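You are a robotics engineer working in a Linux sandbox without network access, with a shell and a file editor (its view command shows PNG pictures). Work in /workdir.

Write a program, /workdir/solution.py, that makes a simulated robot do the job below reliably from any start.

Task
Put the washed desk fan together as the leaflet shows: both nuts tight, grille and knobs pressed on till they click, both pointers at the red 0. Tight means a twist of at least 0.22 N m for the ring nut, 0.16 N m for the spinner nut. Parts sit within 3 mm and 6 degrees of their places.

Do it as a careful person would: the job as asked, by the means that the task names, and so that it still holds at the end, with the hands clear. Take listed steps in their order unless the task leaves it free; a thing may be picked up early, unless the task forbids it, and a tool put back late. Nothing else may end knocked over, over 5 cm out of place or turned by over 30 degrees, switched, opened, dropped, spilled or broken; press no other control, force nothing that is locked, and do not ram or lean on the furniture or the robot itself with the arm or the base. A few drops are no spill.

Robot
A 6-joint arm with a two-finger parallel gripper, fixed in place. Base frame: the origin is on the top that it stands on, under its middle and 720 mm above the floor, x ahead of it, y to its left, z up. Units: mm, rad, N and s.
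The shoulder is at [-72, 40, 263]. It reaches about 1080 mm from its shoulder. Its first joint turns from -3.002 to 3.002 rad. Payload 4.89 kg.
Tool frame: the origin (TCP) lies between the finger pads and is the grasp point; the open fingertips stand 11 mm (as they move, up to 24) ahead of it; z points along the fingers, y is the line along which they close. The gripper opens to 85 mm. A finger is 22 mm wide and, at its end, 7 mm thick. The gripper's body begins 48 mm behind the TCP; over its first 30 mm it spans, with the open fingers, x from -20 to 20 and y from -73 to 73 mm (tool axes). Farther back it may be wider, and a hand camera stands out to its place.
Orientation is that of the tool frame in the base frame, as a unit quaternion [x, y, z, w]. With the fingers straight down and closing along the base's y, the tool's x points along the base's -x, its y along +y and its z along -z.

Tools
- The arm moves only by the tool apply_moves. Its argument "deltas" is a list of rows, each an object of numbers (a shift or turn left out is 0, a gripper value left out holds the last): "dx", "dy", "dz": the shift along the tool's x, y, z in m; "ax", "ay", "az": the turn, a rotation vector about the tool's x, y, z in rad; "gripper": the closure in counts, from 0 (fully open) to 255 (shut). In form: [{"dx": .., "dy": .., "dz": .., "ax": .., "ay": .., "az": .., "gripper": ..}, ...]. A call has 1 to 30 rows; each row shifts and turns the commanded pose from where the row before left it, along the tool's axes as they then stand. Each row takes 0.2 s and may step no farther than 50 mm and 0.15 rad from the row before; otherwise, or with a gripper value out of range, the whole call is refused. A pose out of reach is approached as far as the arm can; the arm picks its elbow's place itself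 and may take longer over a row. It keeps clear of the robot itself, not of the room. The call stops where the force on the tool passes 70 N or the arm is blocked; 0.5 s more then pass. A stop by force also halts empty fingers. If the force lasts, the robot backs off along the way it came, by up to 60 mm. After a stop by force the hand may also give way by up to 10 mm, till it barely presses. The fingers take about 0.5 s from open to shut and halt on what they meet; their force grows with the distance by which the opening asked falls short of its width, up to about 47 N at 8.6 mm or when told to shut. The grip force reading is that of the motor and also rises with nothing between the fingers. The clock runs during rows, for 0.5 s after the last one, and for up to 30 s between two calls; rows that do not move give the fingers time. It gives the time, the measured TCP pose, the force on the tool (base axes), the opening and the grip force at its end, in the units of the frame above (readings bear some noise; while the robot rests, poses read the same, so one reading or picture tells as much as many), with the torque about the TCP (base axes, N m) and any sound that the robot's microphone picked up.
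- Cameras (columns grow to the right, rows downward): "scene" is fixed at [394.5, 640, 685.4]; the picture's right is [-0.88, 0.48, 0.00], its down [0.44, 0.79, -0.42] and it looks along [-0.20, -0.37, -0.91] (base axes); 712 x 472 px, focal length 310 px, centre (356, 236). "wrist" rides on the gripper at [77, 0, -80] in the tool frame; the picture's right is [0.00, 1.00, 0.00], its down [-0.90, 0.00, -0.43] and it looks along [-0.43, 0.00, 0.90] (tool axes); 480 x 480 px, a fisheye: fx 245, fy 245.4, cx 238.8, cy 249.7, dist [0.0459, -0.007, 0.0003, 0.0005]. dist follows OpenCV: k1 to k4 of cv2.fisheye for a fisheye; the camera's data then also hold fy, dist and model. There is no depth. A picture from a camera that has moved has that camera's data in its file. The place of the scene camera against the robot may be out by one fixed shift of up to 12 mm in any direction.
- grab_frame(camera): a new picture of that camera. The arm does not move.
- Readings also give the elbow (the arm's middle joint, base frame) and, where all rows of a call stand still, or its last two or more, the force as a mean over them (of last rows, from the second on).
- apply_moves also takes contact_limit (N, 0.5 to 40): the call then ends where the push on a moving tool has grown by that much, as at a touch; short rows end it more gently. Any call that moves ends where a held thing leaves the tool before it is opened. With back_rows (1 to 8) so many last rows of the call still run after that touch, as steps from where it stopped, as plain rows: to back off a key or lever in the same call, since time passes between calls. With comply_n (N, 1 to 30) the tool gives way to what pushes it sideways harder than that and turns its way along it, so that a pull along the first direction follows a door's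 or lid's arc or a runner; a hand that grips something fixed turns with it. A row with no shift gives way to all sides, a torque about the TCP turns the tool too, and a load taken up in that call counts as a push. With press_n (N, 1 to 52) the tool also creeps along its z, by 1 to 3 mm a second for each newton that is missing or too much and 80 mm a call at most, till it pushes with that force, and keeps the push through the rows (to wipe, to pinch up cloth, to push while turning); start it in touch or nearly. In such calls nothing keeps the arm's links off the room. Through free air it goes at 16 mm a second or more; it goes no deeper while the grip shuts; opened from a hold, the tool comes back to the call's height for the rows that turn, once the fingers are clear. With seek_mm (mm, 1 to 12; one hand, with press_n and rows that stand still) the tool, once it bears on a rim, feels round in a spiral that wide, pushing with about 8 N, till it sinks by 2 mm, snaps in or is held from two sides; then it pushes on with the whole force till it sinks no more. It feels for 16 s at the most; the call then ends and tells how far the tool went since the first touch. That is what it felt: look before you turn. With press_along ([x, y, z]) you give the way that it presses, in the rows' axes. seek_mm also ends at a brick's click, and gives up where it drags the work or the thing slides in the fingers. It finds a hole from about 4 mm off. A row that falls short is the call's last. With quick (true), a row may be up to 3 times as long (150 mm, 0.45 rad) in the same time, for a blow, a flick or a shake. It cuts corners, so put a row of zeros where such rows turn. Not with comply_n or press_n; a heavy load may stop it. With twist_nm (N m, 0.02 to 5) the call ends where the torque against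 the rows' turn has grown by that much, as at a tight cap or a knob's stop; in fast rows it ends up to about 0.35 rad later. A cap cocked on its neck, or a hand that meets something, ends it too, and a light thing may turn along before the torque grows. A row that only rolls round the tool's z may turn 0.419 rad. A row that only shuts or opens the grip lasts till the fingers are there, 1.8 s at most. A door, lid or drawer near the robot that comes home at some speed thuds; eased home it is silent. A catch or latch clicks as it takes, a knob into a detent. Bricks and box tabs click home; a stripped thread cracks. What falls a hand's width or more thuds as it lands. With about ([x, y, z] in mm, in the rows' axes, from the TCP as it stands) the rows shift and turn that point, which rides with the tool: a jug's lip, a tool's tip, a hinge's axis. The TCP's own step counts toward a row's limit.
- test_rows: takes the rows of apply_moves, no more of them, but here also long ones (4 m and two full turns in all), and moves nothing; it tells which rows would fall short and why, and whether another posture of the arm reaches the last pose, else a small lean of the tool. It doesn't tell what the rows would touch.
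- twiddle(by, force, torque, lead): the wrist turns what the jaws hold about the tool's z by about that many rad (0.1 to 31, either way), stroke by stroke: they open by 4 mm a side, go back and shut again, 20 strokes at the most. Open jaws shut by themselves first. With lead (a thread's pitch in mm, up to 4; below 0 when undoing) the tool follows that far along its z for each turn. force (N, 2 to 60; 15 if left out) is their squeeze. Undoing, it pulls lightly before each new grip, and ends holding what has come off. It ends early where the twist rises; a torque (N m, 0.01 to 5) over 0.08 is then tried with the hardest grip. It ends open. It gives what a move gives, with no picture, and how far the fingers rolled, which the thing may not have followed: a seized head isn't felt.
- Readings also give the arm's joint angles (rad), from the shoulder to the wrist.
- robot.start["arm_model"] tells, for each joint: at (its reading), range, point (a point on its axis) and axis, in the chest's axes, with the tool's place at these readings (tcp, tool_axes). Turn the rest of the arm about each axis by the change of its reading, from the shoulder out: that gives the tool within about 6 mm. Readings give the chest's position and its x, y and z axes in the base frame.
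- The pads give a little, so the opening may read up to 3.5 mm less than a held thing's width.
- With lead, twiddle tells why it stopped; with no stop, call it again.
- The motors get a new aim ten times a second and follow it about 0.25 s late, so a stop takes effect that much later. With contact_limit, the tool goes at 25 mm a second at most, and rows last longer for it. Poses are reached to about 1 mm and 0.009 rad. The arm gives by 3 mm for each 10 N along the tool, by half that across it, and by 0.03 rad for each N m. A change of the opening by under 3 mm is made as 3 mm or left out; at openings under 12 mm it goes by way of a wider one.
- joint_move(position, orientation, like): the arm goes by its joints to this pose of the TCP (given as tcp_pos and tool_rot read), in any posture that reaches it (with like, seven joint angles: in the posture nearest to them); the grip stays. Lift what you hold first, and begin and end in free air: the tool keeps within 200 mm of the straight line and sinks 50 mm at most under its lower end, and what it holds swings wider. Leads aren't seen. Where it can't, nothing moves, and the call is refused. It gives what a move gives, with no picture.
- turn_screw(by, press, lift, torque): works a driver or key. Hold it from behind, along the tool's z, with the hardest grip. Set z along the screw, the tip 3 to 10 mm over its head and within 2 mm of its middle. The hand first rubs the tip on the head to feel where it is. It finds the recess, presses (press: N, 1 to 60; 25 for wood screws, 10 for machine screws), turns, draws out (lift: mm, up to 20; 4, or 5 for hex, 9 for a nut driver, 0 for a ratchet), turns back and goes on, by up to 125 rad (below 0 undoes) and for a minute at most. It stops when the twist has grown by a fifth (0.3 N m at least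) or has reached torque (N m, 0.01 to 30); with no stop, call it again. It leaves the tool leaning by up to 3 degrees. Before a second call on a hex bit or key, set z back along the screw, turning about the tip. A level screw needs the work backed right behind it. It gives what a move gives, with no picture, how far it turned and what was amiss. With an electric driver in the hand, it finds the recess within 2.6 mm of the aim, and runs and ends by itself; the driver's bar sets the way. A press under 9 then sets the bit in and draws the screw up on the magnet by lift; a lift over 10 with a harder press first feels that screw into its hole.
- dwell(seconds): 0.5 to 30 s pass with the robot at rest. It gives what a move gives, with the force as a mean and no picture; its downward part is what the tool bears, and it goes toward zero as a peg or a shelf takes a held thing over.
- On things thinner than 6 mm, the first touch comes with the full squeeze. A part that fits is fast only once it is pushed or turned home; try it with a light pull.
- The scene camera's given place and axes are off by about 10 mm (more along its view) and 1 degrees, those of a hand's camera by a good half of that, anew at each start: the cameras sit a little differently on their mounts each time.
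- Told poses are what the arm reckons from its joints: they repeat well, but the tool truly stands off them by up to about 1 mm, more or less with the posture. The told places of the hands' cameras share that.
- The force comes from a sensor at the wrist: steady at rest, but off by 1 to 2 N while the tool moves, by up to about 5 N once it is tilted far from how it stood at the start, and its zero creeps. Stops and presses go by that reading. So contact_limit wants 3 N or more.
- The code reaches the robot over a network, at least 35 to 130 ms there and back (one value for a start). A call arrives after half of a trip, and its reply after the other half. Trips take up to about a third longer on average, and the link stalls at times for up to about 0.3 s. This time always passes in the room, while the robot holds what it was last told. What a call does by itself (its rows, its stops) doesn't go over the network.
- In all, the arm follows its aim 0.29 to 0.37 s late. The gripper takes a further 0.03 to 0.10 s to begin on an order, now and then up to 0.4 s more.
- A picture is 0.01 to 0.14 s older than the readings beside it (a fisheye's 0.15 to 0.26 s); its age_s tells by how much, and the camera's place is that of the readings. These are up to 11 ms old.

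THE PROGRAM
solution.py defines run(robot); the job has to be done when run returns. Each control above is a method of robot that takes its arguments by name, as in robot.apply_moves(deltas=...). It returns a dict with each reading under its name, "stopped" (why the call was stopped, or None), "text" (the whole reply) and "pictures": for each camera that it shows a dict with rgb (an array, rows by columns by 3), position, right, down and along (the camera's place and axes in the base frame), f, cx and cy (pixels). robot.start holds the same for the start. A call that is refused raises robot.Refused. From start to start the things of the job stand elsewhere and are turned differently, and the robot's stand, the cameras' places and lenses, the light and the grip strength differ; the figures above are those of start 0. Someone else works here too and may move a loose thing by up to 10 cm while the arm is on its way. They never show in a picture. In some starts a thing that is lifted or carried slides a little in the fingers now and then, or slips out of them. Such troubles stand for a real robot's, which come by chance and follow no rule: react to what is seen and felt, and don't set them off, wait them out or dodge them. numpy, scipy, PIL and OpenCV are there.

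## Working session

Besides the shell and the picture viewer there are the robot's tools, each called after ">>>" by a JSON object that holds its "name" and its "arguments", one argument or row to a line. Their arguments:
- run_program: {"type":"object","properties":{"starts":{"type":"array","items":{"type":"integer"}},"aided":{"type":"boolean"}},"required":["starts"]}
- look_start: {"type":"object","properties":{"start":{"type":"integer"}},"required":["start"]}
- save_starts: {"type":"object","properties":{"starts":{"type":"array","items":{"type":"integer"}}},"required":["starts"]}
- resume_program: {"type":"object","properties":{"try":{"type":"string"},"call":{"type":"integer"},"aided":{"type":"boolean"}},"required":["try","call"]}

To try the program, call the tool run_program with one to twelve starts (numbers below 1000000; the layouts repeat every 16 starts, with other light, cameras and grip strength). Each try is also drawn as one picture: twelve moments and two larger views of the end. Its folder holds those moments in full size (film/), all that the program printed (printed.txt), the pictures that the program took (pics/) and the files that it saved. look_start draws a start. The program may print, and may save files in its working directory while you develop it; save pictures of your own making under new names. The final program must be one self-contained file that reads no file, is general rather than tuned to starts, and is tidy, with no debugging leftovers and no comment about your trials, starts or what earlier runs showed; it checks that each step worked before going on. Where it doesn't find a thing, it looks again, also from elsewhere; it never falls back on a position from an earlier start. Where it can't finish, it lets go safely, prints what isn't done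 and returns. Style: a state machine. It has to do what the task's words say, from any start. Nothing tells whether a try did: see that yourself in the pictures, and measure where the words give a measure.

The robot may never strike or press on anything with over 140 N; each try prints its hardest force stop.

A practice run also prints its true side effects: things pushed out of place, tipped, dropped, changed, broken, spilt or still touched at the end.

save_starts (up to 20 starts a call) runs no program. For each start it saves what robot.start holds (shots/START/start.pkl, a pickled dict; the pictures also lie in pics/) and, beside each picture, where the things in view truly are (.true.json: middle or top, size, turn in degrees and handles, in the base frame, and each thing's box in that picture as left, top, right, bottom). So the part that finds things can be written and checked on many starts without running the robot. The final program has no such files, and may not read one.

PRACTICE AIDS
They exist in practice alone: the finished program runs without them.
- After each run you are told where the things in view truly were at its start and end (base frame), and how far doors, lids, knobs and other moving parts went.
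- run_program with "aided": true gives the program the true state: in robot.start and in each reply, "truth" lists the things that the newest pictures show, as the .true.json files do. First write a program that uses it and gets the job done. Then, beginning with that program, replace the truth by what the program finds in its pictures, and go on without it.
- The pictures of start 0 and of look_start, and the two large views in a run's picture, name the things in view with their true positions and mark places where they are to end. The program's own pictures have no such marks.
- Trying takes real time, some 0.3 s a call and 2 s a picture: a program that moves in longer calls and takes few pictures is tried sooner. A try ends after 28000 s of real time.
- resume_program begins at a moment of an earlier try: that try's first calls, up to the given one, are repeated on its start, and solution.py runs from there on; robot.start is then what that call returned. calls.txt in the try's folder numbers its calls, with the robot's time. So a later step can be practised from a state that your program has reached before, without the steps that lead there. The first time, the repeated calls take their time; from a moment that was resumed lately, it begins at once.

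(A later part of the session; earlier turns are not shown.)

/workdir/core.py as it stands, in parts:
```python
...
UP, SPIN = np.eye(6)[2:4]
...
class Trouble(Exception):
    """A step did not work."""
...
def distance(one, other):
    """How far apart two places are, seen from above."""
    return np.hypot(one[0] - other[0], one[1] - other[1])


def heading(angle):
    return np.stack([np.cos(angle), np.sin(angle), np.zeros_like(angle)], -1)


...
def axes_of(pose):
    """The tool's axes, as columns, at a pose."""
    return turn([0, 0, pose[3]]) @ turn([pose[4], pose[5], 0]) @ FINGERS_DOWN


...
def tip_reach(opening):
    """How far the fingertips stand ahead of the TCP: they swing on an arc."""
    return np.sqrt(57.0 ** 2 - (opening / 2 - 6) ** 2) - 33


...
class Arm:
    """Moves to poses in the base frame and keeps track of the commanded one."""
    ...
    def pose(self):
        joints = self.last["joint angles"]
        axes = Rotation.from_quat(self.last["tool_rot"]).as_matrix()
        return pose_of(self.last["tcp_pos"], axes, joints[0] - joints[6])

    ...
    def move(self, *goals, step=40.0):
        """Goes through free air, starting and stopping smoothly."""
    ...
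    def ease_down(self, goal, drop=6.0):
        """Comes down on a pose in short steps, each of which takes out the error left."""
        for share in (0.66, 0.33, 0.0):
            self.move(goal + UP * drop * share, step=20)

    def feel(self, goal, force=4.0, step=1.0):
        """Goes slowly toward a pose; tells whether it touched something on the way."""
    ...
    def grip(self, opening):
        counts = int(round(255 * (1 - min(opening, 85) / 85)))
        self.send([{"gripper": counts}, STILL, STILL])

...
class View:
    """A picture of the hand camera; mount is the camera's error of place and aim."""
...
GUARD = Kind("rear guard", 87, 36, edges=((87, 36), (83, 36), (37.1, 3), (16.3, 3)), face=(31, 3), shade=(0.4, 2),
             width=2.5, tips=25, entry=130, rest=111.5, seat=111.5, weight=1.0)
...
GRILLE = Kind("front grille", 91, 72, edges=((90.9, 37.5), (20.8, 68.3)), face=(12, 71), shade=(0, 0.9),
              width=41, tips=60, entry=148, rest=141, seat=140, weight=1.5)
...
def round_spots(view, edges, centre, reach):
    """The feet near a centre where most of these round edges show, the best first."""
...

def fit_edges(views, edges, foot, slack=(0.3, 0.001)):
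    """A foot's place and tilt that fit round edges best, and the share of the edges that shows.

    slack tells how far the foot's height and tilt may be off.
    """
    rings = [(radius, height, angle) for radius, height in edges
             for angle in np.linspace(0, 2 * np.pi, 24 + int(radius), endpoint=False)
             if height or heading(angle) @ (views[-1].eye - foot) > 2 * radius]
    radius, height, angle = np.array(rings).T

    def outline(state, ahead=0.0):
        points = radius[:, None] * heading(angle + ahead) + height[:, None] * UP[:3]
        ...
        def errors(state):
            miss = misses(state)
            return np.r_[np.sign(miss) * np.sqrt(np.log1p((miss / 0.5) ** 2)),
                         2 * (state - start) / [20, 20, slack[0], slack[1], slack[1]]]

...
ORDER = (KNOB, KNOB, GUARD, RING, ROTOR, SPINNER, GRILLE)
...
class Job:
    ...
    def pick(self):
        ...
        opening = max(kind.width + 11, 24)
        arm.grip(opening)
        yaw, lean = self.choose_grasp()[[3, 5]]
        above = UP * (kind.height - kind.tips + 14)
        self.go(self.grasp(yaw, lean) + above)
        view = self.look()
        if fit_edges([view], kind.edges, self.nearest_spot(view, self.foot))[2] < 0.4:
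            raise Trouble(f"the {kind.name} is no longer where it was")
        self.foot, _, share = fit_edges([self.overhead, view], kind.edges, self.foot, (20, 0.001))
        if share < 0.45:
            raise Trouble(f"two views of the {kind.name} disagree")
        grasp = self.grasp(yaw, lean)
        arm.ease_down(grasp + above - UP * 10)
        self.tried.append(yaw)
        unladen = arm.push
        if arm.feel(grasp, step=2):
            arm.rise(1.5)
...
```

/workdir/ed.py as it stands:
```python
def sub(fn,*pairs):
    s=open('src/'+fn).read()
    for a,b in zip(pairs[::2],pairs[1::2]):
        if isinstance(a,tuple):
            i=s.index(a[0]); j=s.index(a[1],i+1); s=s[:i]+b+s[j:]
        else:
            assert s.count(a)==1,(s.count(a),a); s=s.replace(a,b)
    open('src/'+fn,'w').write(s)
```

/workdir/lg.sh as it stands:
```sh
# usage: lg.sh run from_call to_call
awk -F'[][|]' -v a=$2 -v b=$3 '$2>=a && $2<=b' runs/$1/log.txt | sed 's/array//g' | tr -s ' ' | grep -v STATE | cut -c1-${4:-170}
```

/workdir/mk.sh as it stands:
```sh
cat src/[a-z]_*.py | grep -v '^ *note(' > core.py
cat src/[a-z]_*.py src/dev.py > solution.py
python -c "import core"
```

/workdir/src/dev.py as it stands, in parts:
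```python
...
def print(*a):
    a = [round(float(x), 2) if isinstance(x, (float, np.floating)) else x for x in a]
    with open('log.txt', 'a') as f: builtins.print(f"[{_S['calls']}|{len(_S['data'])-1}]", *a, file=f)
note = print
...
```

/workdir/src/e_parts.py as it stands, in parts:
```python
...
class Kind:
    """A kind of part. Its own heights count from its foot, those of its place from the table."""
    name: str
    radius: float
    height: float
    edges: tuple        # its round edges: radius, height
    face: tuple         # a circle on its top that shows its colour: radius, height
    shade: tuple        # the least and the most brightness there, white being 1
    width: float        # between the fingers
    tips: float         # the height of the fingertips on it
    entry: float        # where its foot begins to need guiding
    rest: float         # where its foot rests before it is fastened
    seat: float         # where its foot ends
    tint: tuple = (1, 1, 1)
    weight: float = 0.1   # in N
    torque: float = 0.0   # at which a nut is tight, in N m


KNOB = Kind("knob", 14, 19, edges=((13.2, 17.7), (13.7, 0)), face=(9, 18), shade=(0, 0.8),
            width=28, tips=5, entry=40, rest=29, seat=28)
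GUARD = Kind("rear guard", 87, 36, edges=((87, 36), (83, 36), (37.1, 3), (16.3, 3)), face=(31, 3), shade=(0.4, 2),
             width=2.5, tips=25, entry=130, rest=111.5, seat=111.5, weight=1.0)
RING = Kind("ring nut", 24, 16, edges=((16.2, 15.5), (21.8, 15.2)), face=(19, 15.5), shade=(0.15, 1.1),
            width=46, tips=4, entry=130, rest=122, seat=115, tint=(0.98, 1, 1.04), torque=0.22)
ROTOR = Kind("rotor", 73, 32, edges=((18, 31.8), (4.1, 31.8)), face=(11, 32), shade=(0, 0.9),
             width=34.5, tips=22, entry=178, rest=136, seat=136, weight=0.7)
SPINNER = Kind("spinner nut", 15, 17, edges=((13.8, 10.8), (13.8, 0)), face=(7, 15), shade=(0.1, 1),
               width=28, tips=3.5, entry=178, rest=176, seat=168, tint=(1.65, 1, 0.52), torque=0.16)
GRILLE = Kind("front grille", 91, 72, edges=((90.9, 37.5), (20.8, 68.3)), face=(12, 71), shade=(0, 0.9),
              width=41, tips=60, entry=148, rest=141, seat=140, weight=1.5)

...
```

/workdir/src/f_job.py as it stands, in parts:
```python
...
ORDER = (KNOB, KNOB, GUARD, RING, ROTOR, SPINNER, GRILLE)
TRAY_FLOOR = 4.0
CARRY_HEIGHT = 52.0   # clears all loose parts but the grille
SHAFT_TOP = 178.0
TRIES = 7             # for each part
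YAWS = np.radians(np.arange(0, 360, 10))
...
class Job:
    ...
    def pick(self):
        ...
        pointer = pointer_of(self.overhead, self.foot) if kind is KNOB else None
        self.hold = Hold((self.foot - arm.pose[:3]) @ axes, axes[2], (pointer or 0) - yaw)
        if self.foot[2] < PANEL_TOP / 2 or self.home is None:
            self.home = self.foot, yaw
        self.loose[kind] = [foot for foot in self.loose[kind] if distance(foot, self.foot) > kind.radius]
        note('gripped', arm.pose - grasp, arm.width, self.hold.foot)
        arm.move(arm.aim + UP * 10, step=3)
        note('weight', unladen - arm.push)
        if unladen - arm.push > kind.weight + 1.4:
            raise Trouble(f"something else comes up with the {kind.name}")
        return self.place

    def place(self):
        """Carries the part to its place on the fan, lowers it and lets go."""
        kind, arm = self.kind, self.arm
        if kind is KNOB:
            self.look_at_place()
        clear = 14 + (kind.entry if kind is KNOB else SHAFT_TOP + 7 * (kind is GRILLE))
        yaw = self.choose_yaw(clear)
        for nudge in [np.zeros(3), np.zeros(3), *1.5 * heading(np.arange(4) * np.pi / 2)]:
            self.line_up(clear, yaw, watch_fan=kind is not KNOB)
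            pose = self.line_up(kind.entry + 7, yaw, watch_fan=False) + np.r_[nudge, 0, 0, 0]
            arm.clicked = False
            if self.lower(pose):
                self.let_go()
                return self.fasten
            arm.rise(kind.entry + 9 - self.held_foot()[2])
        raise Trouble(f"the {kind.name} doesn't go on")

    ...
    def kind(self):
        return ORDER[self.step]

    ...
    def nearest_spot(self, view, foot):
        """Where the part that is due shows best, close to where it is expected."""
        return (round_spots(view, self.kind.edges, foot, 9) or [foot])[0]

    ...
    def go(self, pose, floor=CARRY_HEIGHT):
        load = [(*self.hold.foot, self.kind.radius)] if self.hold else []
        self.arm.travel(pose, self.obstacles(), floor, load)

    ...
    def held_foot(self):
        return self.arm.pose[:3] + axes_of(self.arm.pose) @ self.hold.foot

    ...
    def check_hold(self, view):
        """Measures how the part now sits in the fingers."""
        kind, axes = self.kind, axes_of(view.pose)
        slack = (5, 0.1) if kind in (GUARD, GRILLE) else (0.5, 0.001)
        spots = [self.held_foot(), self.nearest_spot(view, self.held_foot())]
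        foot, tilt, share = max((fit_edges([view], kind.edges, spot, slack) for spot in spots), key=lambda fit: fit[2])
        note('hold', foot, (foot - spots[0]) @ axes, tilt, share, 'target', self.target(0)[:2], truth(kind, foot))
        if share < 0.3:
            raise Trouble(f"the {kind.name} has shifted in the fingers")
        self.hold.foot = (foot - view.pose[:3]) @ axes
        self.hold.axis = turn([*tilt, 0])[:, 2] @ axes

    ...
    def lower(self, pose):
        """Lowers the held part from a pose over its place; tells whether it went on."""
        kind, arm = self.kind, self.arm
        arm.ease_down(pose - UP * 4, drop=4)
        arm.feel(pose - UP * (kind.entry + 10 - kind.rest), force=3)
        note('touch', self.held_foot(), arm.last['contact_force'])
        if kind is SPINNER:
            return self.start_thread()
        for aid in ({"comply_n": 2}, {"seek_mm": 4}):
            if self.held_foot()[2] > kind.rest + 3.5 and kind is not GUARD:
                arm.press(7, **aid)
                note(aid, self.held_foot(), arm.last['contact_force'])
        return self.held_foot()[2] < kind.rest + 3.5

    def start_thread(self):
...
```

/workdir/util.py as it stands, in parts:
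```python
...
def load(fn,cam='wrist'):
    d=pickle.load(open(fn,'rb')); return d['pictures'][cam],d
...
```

View /workdir/pics/v.png

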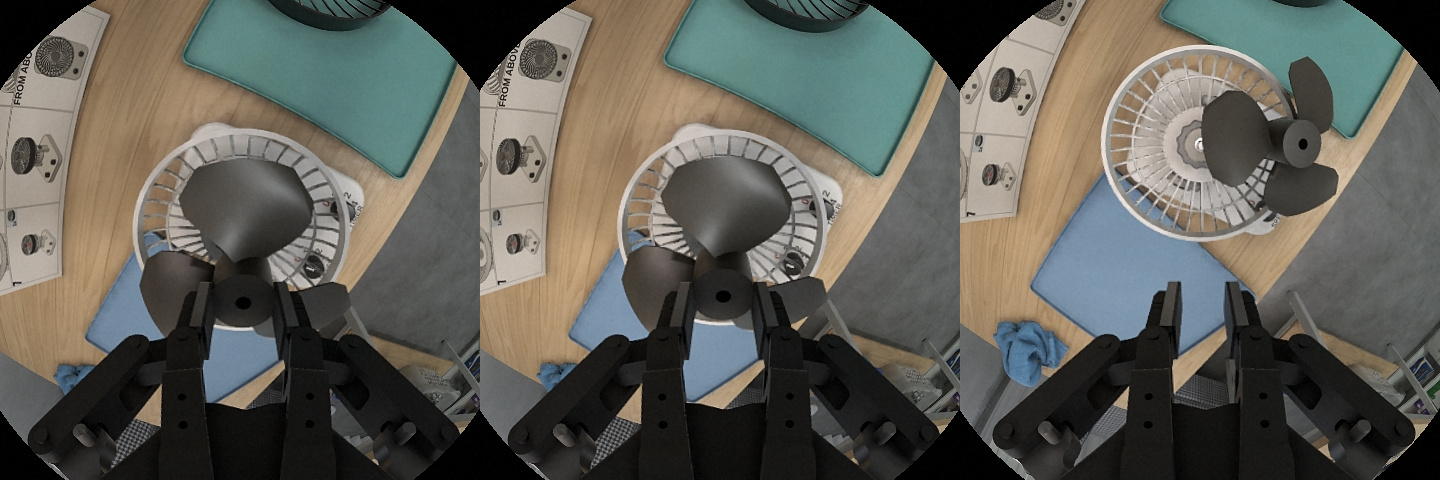

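```bash
cd /workdir && cat > slide.py <<'E'
import glob,re,collections,sys,numpy as np
for f in sorted(glob.glob(f'runs/{sys.argv[1]}_*/log.txt'),key=lambda f:int(re.findall(r'start(\d+)',f)[0])):
    out=[];first=False
    for l in open(f):
        m=re.search(r'STATE \w+ (\d)',l)
        if m: s=int(m.group(1))
        m=re.search(r'foot \[(.*?)\].*T\[(.*?)\]',l)
        if m: e0=float(m.group(1).split()[2])-float(m.group(2).split()[2]); first=True
        m=re.search(r'hold \[(.*?)\] \[(.*?)\].*T\[(.*?)\] yaw \S+ tilt (\d+)',l)
        if m and first:
            first=False; out.append(f"{'KKGRoSF'[s]}{float(m.group(1).split()[2])+float(m.group(2).split()[2])-float(m.group(3).split()[2])-e0:4.1f}/{m.group(4)}")
        if 'place: stopped' in l and 'left the tool' in l: out.append('KKGRoSF'[s]+' DROP ')
    print(f[5:16].rstrip('/').ljust(12),*out)
E
python slide.py '02[2347]'; sh lg.sh 027_start17 268 350 130 | grep -E "touch|hold|\{" | head -32
```

```text
023_start0   K 0.1/0 K-0.1/0 G 3.5/1 R 0.5/0 o 0.6/0 S 0.3/0 F 5.3/0
023_start1   K 0.1/0 K-0.2/0 G 2.0/1 R-3.9/0 o-0.4/0 S 0.2/0 F-0.0/0
022_start2   K 0.7/0 K 0.0/0 G 1.7/1 R-0.2/0 o-0.0/0 S-0.2/0 F 0.2/0
022_start3   K-0.2/0 K-0.8/0 G-0.1/0 R-2.1/1 o 0.1/0 S-0.1/0 F 0.1/0
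023_start3   K-0.8/0 K-0.1/0 G 2.6/1 R 0.3/0 o-0.4/0 S-0.1/0 F 3.0/0
023_start4   K 0.3/0 K 0.1/0 G 2.1/1 R-0.1/0 o 0.7/0 S 0.5/0 F 0.1/0
022_start5   K 1.1/0 K 0.0/0 G 1.7/0 R 0.1/0 o 0.9/0 S-0.2/0 F 0.3/0
023_start6   K-0.4/0 K-0.5/1 G 1.2/0 R-0.2/0 o 0.2/0 S-0.5/0 F 3.3/0
024_start7   K-0.0/0 K 2.2/5
027_start7   K 0.2/0 K-0.2/0 G 1.2/0 R 0.1/0 o-0.1/0 S-0.1/0 F-0.1/0
023_start9   K-0.6/0 K-0.4/0 G 2.1/1 R 0.3/0 o 0.7/0 S 0.6/0 F 0.2/0
022_start9   K-0.9/0 K 0.0/0 G 2.3/1 R-0.3/0
024_start10  K-3.3/2 K-0.3/0 G 3.0/1 R 0.0/0 o-0.3/0 S-2.8/0 F 0.0/0
022_start11  K 0.8/4 K-0.1/0 G 1.8/1 R 0.5/0 o 0.1/0 S-0.2/0 F 0.4/0
024_start12  K 0.2/0 K-0.2/0 G 3.4/1 R 0.1/0 o 4.2/1 S-0.7/0
027_start12  K 0.4/0 K 0.5/0 G 2.0/0 R 0.4/0 o 3.4/0 o DROP 
024_start13  K 0.2/0 K-0.4/0 G 2.4/1 R 0.6/0 o 0.4/0 S-0.4/0 F 0.7/0
022_start14  K-0.0/0 K 0.3/0 G 1.0/0 R 0.2/0 o 0.9/0 S-1.5/0 F 2.5/0
024_start15  K-0.0/0 K 1.0/0 G 1.7/0 R 0.8/0 o 0.8/0 S 0.4/1 F-0.1/0
027_start16  K 0.1/0 K-0.1/0 G 2.6/1 R 0.6/0 o 0.4/0 S 0.4/0 F 0.4/0
027_start17  K-0.3/0 K 0.5/0 G 1.0/0 R-0.2/0 o 8.9/2 o 6.5/1 S-0.4/0 F 5.1/0
027_start18  K 0.3/0 K 0.4/0 G 0.6/0 R-0.1/0 o 1.1/0 S-0.1/0 F-0.2/0
027_start19  K 0.4/0 K-0.3/0 G-0.3/0 R-0.5/0 o DROP  o 3.4/0 S 0.3/0 F-0.1/0
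024_start20  K-0.0/0 K 0.2/0 G 2.6/1 R 0.4/0 o 0.2/0 S 0.5/0 F 0.1/0
027_start21  K-0.3/0 K 0.6/0 G 0.8/0 R 0.1/0 o 0.7/0 S-0.1/1 F 0.3/0
027_start22  K-0.0/0 K 0.2/0 G DROP  G DROP  G 2.8/1 R 0.5/0 o-0.1/0 S-0.1/0 F 0.9/0
027_start23  K-0.4/0 K 0.0/0 G 0.7/0 R-0.2/0 o 0.5/0 S 0.1/0 F 0.1/0
024_start24  K 0.4/0 K-0.3/0 G 1.4/0 R 0.3/1 o 0.4/0 S 0.0/1 F 0.1/0
027_start25  K 0.2/0 K-0.4/1 G 1.3/0 R-0.1/0 o DROP  o 0.9/0 S-0.2/0 F 0.2/0
024_start27  K-0.7/0 K 0.3/0 G 1.8/1 R 0.5/0 o 1.0/1 S 0.1/0 F 0.6/0
[269|60] hold [476.19 332.61 185.05] [-0.04 -0.32 0.02] [0. 0.] 0.42 target [476.35 332.36] T[482.3 335.6 176. ] yaw -178.0 tilt 2
[273|60] touch [476.8 332.21 183.86] [0.0, 0.7, 0.5]
[274|60] {'comply_n': 2} [476.4 332.21 183.46] [-0.4, -0.2, 7.0]
[275|60] {'seek_mm': 4} [471.91 330.57 141.54] [0.2, 1.0, 1.4]
[278|61] hold [475.75 332.13 192.04] [0.08 0.13 0.09] [-0. 0.] 0.4 target [476.44 332.36] T[481.3 334.6 184. ] yaw -178.0 tilt 2
[280|62] hold [476.67 333.2 184.77] [-0.6 0.52 0.18] [-0. 0.] 0.46 target [476.44 332.36] T[482.2 335.5 176. ] yaw -179.0 tilt 2
[284|62] touch [476.58 332.77 183.05] [1.2, 0.4, 1.1]
[285|62] {'comply_n': 2} [476.59 332.83 183.07] [0.1, -0.1, 5.7]
[286|62] {'seek_mm': 4} [472.07 331.16 141.26] [0.0, 1.1, 0.6]
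[289|63] hold [476.88 331.31 192.49] [ 0.54 -0.92 0.12] [-0. 0.] 0.51 target [476.38 332.21] T[482.3 333.6 185. ] yaw -178.0 tilt 
[291|64] hold [476.02 332.18 184.75] [-0.16 0.32 -0.05] [ 0. -0.] 0.4 target [476.38 332.21] T[481.3 334.6 177. ] yaw -178.0 tilt 
[295|64] touch [477.73 332.37 183.25] [0.1, 0.5, 1.1]
[296|64] {'comply_n': 2} [477.82 332.54 183.26] [-0.9, 0.1, 7.9]
[297|64] {'seek_mm': 4} [472.6 330.68 141.16] [-0.1, 0.5, 1.1]
[300|65] hold [476.23 332.4 191.55] [-0.22 -0.05 0.17] [-0. 0.] 0.4 target [476.31 332.35] T[481.3 334.6 184. ] yaw -178.0 tilt 1
[302|66] hold [475.95 332.77 185.13] [0.15 0.34 0.1 ] [-0. 0.] 0.44 target [476.31 332.35] T[481.3 334.6 178. ] yaw -178.0 tilt 1
[306|66] touch [476.06 334.06 182.83] [0.6, 0.0, 1.4]
[307|66] {'comply_n': 2} [476.19 334.15 182.84] [-1.3, -0.3, 8.1]
[308|66] {'seek_mm': 4} [472.07 331.93 172.05] [0.8, -0.1, 0.5]
[311|67] hold [477.35 332.27 191.97] [-1.3 -0.63 0.22] [-0. 0.] 0.42 target [476.64 332.33] T[481.3 334.6 184. ] yaw -178.0 tilt 2
[313|68] hold [477.18 332.97 185.46] [-0.04 0.46 0.21] [-0. 0.] 0.33 target [476.64 332.33] T[481.2 334.5 178. ] yaw -179.0 tilt 2
[317|68] touch [475.4 332.31 182.56] [-0.1, 0.5, 1.2]
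[318|68] {'comply_n': 2} [475.51 332.39 182.47] [-1.4, -0.1, 8.0]
[319|68] {'seek_mm': 4} [474.2 331.51 172.33] [0.0, 0.3, 1.0]
[322|69] hold [476.97 332.46 191.93] [-0.22 0.32 0.21] [-0. 0.] 0.33 target [476.22 332.31] T[481.2 334.5 185. ] yaw -179.0 tilt 2
[324|70] hold [477.48 332.7 184.06] [-1.93 -0.54 0.31] [-0. 0.] 0.4 target [476.22 332.31] T[480.3 333.6 177. ] yaw -178.0 tilt 2
[328|70] touch [476.46 330.94 181.96] [0.3, 0.8, 1.2]
[329|70] {'comply_n': 2} [476.54 331.12 181.96] [-0.6, 0.2, 5.7]
[330|70] {'seek_mm': 4} [475.64 331.62 171.96] [0.2, 1.4, 1.5]
```

```bash
cd /workdir && cat > exp16.py <<'E'

def run(robot):
    np.set_printoptions(suppress=True,precision=1,linewidth=200)
    arm=Arm(robot)
    for i in range(14):
        try: arm.move(arm.aim+UP*10,step=4)
        except Trouble as t: print(t)
        r=robot.grab_frame(camera='wrist'); t=min([t for t in r['truth'] if 'rotor' in t['name'] or 'guard' in t['name']],key=lambda t:distance(t['centre'],arm.pose))
        print(arm.last['time_s'],arm.pose[2],arm.width,arm.last['grasp_force'],t['foot_top_z'][0],round(arm.pose[2]-t['foot_top_z'][0]),t['tilt'])
        if t['foot_top_z'][0]<6: break
E
cat core.py exp16.py > solution.py; python - <<'E'
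import ds,core,numpy as np,glob,re
from core import *
for r in sorted(glob.glob('runs/02[2347]_*')):
    d=None; first=False
    for l in open(r+'/log.txt'):
        m=re.search(r'STATE \w+ (\d)',l)
        if m: s=int(m.group(1))
        m=re.search(r'foot \[(.*?)\].*T\[(.*?)\]',l)
        if m: e0=np.array(m.group(1).split(),float)-np.array(m.group(2).split(),float)
        m=re.search(r'gripped \[.*?\] \S+ \[(.*?)\]',l)
        if m: h=np.array(m.group(1).split(),float); first=True
        m=re.search(r'\|(\d+)\] hold .*T\[(.*?)\] yaw \S+ tilt (\d+)',l)
        if m and first:
            first=False
            if d is None:
                import pickle; d=pickle.load(open(r+'/data.pkl','rb'))[2]
            p=d[int(m.group(1))]['pose']; sl=(np.array(m.group(2).split(),float)-p[:3])@axes_of(p)-h
            if np.linalg.norm(sl)>(2.4 if s!=2 else 3.6): print(r[5:],ORDER[s].name,sl.round(1),m.group(3))
E
```

```text
022_start11 rear guard [6.  0.9 1. ] 1
022_start14 rear guard [-6.1  0.8  1.9] 0
022_start14 front grille [-0.4 -0.6  2.6] 0
022_start5 rear guard [-5.7  0.   0.8] 0
022_start9 rear guard [-5.8  0.7  1.8] 1
023_start0 rear guard [-6.3  1.5  3.1] 1
023_start0 front grille [-0.3  0.1  5.1] 0
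023_start1 ring nut [ 0.   0.  -4.3] 0
023_start3 rear guard [-3.5  0.3  3.8] 1
023_start3 front grille [-0.2 -1.1  2.8] 0
023_start4 rear guard [-7.3  1.5  1.7] 1
023_start6 front grille [ 0.6 -0.6  2.5] 0
023_start9 rear guard [-5.2  0.7  1.8] 1
024_start10 knob [-0.2 -0.3 -3.3] 2
024_start10 rear guard [4.  0.9 2.1] 1
024_start10 spinner nut [ 0.   0.1 -3.3] 0
024_start12 rear guard [-4.5  1.3  2.8] 1
024_start12 rotor [-0.5  0.1  4.1] 1
024_start20 rear guard [-6.5  1.6  2.1] 1
024_start24 rear guard [6.3 0.5 0.8] 0
024_start7 knob [-2.4  1.1  2.6] 5
027_start12 rotor [-0.4  0.1  3. ] 0
027_start16 rear guard [-5.5  1.2  2. ] 1
027_start17 rotor [1.3 0.1 8.6] 2
027_start17 rotor [-0.1  0.7  6. ] 1
027_start17 front grille [0.1 0.2 5.2] 0
027_start19 rotor [-0.6 -0.3  3. ] 0
027_start21 rear guard [-7.6  0.8  0.3] 0
027_start25 rear guard [-7.   0.6  1.1] 0
```

>>> {"name": "resume_program", "arguments": {
  "try": "027_start22",
  "call": 124,
  "aided": true
}}

```text
start 22: the program ran to its end; ended at 247 s after 2 calls; force stops 0; side effects: none; picture: runs/028_start22/film.png
truly, at the start (base frame, mm): desk fan base middle [470.0, 338.0, 89.0], turned -172.0 degrees; rear guard middle [810.0, 272.0, 22.0], turned -175.0 degrees; three-winged rotor middle [247.0, 437.0, 20.0], turned -158.0 degrees; pointer knob middle [834.0, 472.0, 14.0], turned 86.0 degrees; pointer knob middle [781.0, 437.0, 14.0], turned 25.0 degrees; ring nut middle [692.0, 396.0, 12.0], turned -83.0 degrees; spinner nut middle [74.0, 434.0, 13.0], turned -151.0 degrees; front grille middle [136.0, 280.0, 40.0], turned -178.0 degrees; desk fan leaflet middle [462.0, -10.0, 133.0], turned -176.0 degrees; blue parts tray middle [765.0, 323.0, 7.0], turned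 -175.0 degrees; teal parts tray middle [184.0, 347.0, 7.0], turned -178.0 degrees
truly, at the end (base frame, mm): desk fan base middle [470.0, 338.0, 89.0], turned -172.0 degrees; rear guard middle [810.0, 276.0, 22.0], turned -175.0 degrees; three-winged rotor middle [247.0, 437.0, 20.0], turned -158.0 degrees; pointer knob middle [416.0, 418.0, 38.0], turned -173.0 degrees; pointer knob middle [500.0, 430.0, 38.0], turned -172.0 degrees; ring nut middle [692.0, 396.0, 12.0], turned -83.0 degrees; spinner nut middle [74.0, 434.0, 13.0], turned -151.0 degrees; front grille middle [136.0, 280.0, 40.0], turned -178.0 degrees; blue parts tray middle [765.0, 323.0, 7.0], turned -175.0 degrees; blue t-shirt middle [1063.0, 161.0, 32.0], its own corners (two of the hem, then the upper outer ends) [[984.0, 157.0, 1.0], [1056.0, 165.0, 1.0], [1112.0, 63.0, 1.0], [1008.0, 238.0, 1.0]], the middle of its top edge [1147.0, 139.0, 5.0], 20% lying open
stopped in row 7: the held thing left the tool; the commanded pose is now the measured one
246.8 72.5 0.0 34.5 4.0 68 0
```

>>> {"name": "resume_program", "arguments": {
  "try": "027_start25",
  "call": 236,
  "aided": true
}}

```text
start 25: the program ran to its end; ended at 584 s after 2 calls; force stops 0; side effects: none; picture: runs/029_start25/film.png
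truly, at the start (base frame, mm): desk fan base middle [466.0, 286.0, 89.0], turned 6.0 degrees; rear guard middle [760.0, 236.0, 22.0], turned -2.0 degrees; three-winged rotor middle [249.0, 427.0, 20.0], turned -158.0 degrees; pointer knob middle [919.0, 396.0, 10.0], turned -144.0 degrees; pointer knob middle [767.0, 454.0, 14.0], turned -177.0 degrees; ring nut middle [643.0, 438.0, 12.0], turned -140.0 degrees; spinner nut middle [71.0, 456.0, 13.0], turned -11.0 degrees; front grille middle [138.0, 270.0, 40.0], turned -178.0 degrees; teal parts tray middle [186.0, 336.0, 7.0], turned -178.0 degrees
truly, at the end (base frame, mm): desk fan base middle [461.0, 287.0, 89.0], turned 5.0 degrees; rear guard middle [459.0, 321.0, 130.0], turned -163.0 degrees; three-winged rotor middle [260.0, 417.0, 20.0], turned -159.0 degrees; pointer knob middle [510.0, 205.0, 38.0], turned 3.0 degrees; pointer knob middle [426.0, 198.0, 38.0], turned 4.0 degrees; ring nut middle [458.0, 321.0, 123.0], turned -162.0 degrees; spinner nut middle [71.0, 456.0, 13.0], turned -11.0 degrees; front grille middle [138.0, 270.0, 40.0], turned -178.0 degrees; teal parts tray middle [186.0, 336.0, 7.0], turned -178.0 degrees
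stopped in row 7: the held thing left the tool; the commanded pose is now the measured one
584.3 68.7 0.0 44.2 4.0 65 0
```

```bash
cd /workdir && python - <<'E'
from ed import sub
sub('e_parts.py','slack=(0.3, 0.001)):','slack=(20, 0.3, 0.001)):',"slack tells how far the foot's height and tilt may be off.","slack tells how far the foot given may be off: sideways, in height and in tilt.",
'[20, 20, slack[0], slack[1], slack[1]]]','np.repeat(slack, [2, 1, 2])]')
sub('f_job.py','self.foot, (20, 0.001))','self.foot, (20, 20, 0.001))')
E
sh mk.sh; cat > t11.py <<'E'
import ds,core,numpy as np,glob,re,pickle,collections,os
from core import *
if not os.path.exists('holds.pkl'):
  H=[]
  for r in sorted(glob.glob('runs/02[2347]_*')):
    if r.endswith('024_start7'): continue
    d=ds.run(r[5:]); n=9
    for l in open(r+'/log.txt'):
        m=re.search(r'STATE \w+ (\d)',l)
        if m: s=int(m.group(1))
        m=re.search(r'gripped \[.*?\] \S+ \[(.*?)\]',l)
        if m: h=np.array(m.group(1).split(),float); n=0
        m=re.search(r'\|(\d+)\] hold .*T\[(.*?)\] yaw \S+ tilt (\d+)',l)
        if '] touch' in l: n=9
        if m and n<3:
            n+=1; v=d[int(m.group(1))]['view']
            H.append((r[5:],int(m.group(1)),s,v,v.pose[:3]+axes_of(v.pose)@h,np.array(m.group(2).split(),float)))
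  pickle.dump(H,open('holds.pkl','wb'))
H=pickle.load(open('holds.pkl','rb'))
import sys
for side,up in ((20,20),(2,4),(0.7,4),(0.3,4)):
    E=collections.defaultdict(list)
    for r,i,s,v,f,t in H:
        k=ORDER[s]; big=k in (GUARD,GRILLE)
        spots=[f-UP[:3]*z for z in (0,-4,4,8)]+(round_spots(v,k.edges,f,9)[:1] if k is GUARD else [])
        fits=[fit_edges([v],k.edges,p,(side,up,0.1 if big else 0.001)) for p in spots]
        foot,tilt,share=max(fits,key=lambda x:x[2])
        E[k.name].append(np.r_[(foot-t)@axes_of(v.pose),share])
    print(side,up)
    for k,e in E.items():
        e=np.array(e); print('  ',k.ljust(13),len(e),'mean',e.mean(0),'sd',e.std(0)[:3],'max',np.abs(e).max(0)[:3],'minshare',e[:,3].min().round(2))
E
time python t11.py
```

```text
bash:  5049 Killed                     python t11.py

real	0m34.454s
user	0m2.463s
sys	0m14.221s
```

```bash
cd /workdir && rm -f holds.pkl; free -m | head -2; df -h . | tail -1; python - <<'E'
s=open('t11.py').read()
s=s.replace("d=ds.run(r[5:]); n=9","mt,w,d=pickle.load(open(r+'/data.pkl','rb')); n=9")
s=s.replace("v=d[int(m.group(1))]['view']","x=d[int(m.group(1))]; v=(x['picture'],x['pose'],x['opening'],mt,w)").replace("v,v.pose[:3]+axes_of(v.pose)@h","v,v[1][:3]+axes_of(v[1])@h")
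s=s.replace("        k=ORDER[s]; big","        v=View(*v); k=ORDER[s]; big")
open('t11.py','w').write(s)
E
time python t11.py
```

```text
               total        used        free      shared  buff/cache   available
Mem:            3984         239        3845          13          47        3745
/dev/vda        252G  4.8G   77G   6% /
20 20
   knob          116 mean [ 0.68  0.04 -0.7   0.73] sd [1.19 0.42 1.91] max [ 8.94  1.09 14.38] minshare 0.59
   rear guard    79 mean [-0.1  -0.02 -0.14  0.87] sd [0.44 0.38 0.58] max [1.29 0.91 2.13] minshare 0.81
   ring nut      59 mean [ 0.15  0.04 -0.37  0.67] sd [0.74 0.39 0.7 ] max [1.49 0.91 1.79] minshare 0.53
   rotor         62 mean [-0.48 -0.02  0.49  0.95] sd [0.65 0.33 0.47] max [3.02 0.86 1.39] minshare 0.63
   spinner nut   55 mean [ 0.99  0.1  -1.01  0.67] sd [1.2  0.42 1.69] max [ 5.82  1.12 10.39] minshare 0.51
   front grille  55 mean [-0.11  0.26 -0.67  0.85] sd [0.48 0.4  0.54] max [1.26 1.04 2.74] minshare 0.77
2 4
   knob          116 mean [ 0.44  0.04 -0.29  0.74] sd [0.46 0.42 0.64] max [1.77 1.1  2.5 ] minshare 0.59
   rear guard    79 mean [-0.1  -0.02 -0.14  0.87] sd [0.44 0.38 0.58] max [1.29 0.9  2.15] minshare 0.82
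   ring nut      59 mean [ 0.1   0.03 -0.3   0.67] sd [0.69 0.39 0.67] max [1.42 0.89 1.44] minshare 0.53
   rotor         62 mean [-0.36 -0.02  0.35  0.95] sd [0.62 0.32 0.47] max [2.77 0.86 1.26] minshare 0.63
   spinner nut   55 mean [ 0.5   0.06 -0.54  0.67] sd [0.6  0.44 0.72] max [1.57 1.03 1.9 ] minshare 0.53
   front grille  55 mean [-0.11  0.26 -0.67  0.85] sd [0.48 0.4  0.54] max [1.26 1.04 2.74] minshare 0.77
0.7 4
   knob          116 mean [ 0.35  0.03 -0.18  0.73] sd [0.41 0.42 0.64] max [1.19 1.13 3.25] minshare 0.59
   rear guard    79 mean [-0.09 -0.01 -0.15  0.87] sd [0.44 0.39 0.6 ] max [1.35 0.97 2.27] minshare 0.81
   ring nut      59 mean [ 0.07  0.03 -0.27  0.66] sd [0.54 0.4  0.48] max [1.23 0.88 1.12] minshare 0.54
   rotor         62 mean [-0.15 -0.03  0.09  0.95] sd [0.51 0.33 0.51] max [1.86 0.84 1.2 ] minshare 0.79
   spinner nut   55 mean [ 0.28  0.01 -0.37  0.66] sd [0.42 0.45 0.98] max [1.1  1.15 6.34] minshare 0.45
   front grille  55 mean [-0.11  0.26 -0.67  0.85] sd [0.47 0.4  0.54] max [1.23 1.04 2.74] minshare 0.77
0.3 4
   knob          116 mean [ 0.27 -0.   -0.12  0.72] sd [0.45 0.47 0.71] max [1.63 1.43 3.6 ] minshare 0.49
   rear guard    79 mean [-0.03  0.1  -0.27  0.87] sd [0.47 0.41 0.64] max [1.57 1.06 2.64] minshare 0.79
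   ring nut      59 mean [-0.04 -0.   -0.15  0.64] sd [0.45 0.44 0.41] max [1.12 1.06 1.54] minshare 0.51
   rotor         62 mean [ 0.05 -0.05 -0.14  0.93] sd [0.5  0.34 0.59] max [1.41 0.77 1.91] minshare 0.62
   spinner nut   55 mean [ 0.19  0.   -0.16  0.63] sd [0.45 0.49 0.54] max [1.18 1.14 1.35] minshare 0.45
   front grille  55 mean [-0.12  0.23 -0.71  0.85] sd [0.48 0.43 0.54] max [1.26 1.06 2.75] minshare 0.75
real	4m2.353s
user	4m2.011s
sys	0m1.701s
```

```bash
cd /workdir && cat > exp17.py <<'E'

def run(robot):
    np.set_printoptions(suppress=True,precision=1,linewidth=200)
    arm=Arm(robot); top=arm.pose.copy(); top[:2]=253.0,423.7; top[3:]=0.75,0,0
    for op in (41,):
        arm.grip(op); 
        for dx in (0,4,-4):
          out=[]
          for a in range(-30,31,10):
            p=top+SPIN*np.radians(a); p[:3]+=dx*heading(p[3]); p[2]=4+36+tip_reach(arm.width)
            arm.move(p+UP*4); arm.ease_down(p,4)
            t=arm.feel(p-UP*32,force=3,step=0.7)
            out.append(round(arm.pose[2]-tip_reach(arm.width)-4,1)); arm.move(p,step=15)
          r=robot.grab_frame(camera='wrist'); print(op,dx,np.array(out),[(t['centre'],t['yaw'],t['tilt']) for t in r['truth'] if 'rotor' in t['name']])
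E
cat core.py exp17.py > solution.py
```

```text
(no output)
```

>>> {"name": "resume_program", "arguments": {
  "try": "027_start25",
  "call": 230,
  "aided": true
}}

```text
start 25: the program ran to its end; ended at 862 s after 131 calls; force stops 0; side effects: none; picture: runs/030_start25/film.png
truly, at the start (base frame, mm): desk fan base middle [466.0, 286.0, 89.0], turned 6.0 degrees; rear guard middle [760.0, 236.0, 22.0], turned -2.0 degrees; three-winged rotor middle [249.0, 427.0, 20.0], turned -158.0 degrees; pointer knob middle [919.0, 396.0, 10.0], turned -144.0 degrees; pointer knob middle [767.0, 454.0, 14.0], turned -177.0 degrees; ring nut middle [643.0, 438.0, 12.0], turned -140.0 degrees; spinner nut middle [71.0, 456.0, 13.0], turned -11.0 degrees; front grille middle [138.0, 270.0, 40.0], turned -178.0 degrees; teal parts tray middle [186.0, 336.0, 7.0], turned -178.0 degrees
truly, at the end (base frame, mm): desk fan base middle [461.0, 287.0, 89.0], turned 5.0 degrees; rear guard middle [459.0, 321.0, 130.0], turned -163.0 degrees; three-winged rotor middle [252.0, 427.0, 20.0], turned -158.0 degrees; pointer knob middle [510.0, 205.0, 38.0], turned 3.0 degrees; pointer knob middle [426.0, 198.0, 38.0], turned 4.0 degrees; ring nut middle [458.0, 321.0, 123.0], turned -162.0 degrees; spinner nut middle [71.0, 456.0, 13.0], turned -11.0 degrees; front grille middle [138.0, 270.0, 40.0], turned -178.0 degrees; teal parts tray middle [186.0, 336.0, 7.0], turned -178.0 degrees
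41 0 [19.7 19.9 20.  20.  19.9 20.1 20. ] [([251.0, 427.0, 20.0], -158.0, 0)]
41 4 [19.7 19.9 19.8 19.8 20.4 20.3 20.5] [([251.0, 426.0, 20.0], -158.0, 0)]
41 -4 [20.3 19.8 19.9 19.2 15.3 31.4 30. ] [([252.0, 427.0, 20.0], -158.0, 0)]
```

```bash
cd /workdir && python - <<'E'
from ed import sub
sub('e_parts.py','''    weight: float = 0.1   # in N
''','',', weight=1.0)',')',', weight=0.7)',')',', weight=1.5)',')','width=34.5, tips=22','width=34, tips=20.8',
'width=28, tips=5','width=27.8, tips=5','width=46, tips=4','width=46.2, tips=4','width=28, tips=3.5','width=28.5, tips=3.5')
sub('f_job.py','''        if unladen - arm.push > kind.weight + 1.4:
            raise Trouble(f"something else comes up with the {kind.name}")
''','''        if kind.tips < TRAY_RIM and arm.width > kind.width + 1 and unladen - arm.push > 1.5:
            raise Trouble(f"the tray comes up with the {kind.name}")
''','''TRAY_FLOOR = 4.0
''','''TRAY_FLOOR, TRAY_RIM = 4.0, 13.0
''',
('        slack = (5, 0.1) if kind',"        note('hold'"),'''        slack = (1, 4, 0.1 if kind in (GUARD, GRILLE) else 0.001)
        spots = [self.held_foot() - UP[:3] * slide for slide in (0, -4, 4, 8)]
        fits = [fit_edges([view], kind.edges, spot, slack) for spot in (*spots, self.nearest_spot(view, spots[0]))]
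        foot, tilt, share = max(fits, key=lambda fit: fit[2] - np.abs(fit[0] - spots[0]) @ [0.01, 0.01, 0.005])
''',
'''        return self.held_foot()[2] < kind.rest + 3.5
''','''        return self.held_foot()[2] < (kind.entry + kind.rest) / 2
''',
'''        for aid in ({"comply_n": 2}, {"seek_mm": 4}):''','''        for aid in ({"comply_n": 2}, {"seek_mm": 4}, {"seek_mm": 4}):''',
'clear = 14 + (','clear = 20 + (',
'''[(*self.hold.foot, self.kind.radius)]''','''[(*self.hold.foot + [0, 0, 7], self.kind.radius)]''',
'TRIES = 7 ','TRIES = 9 ')
E
sh mk.sh
```

```text
(no output)
```

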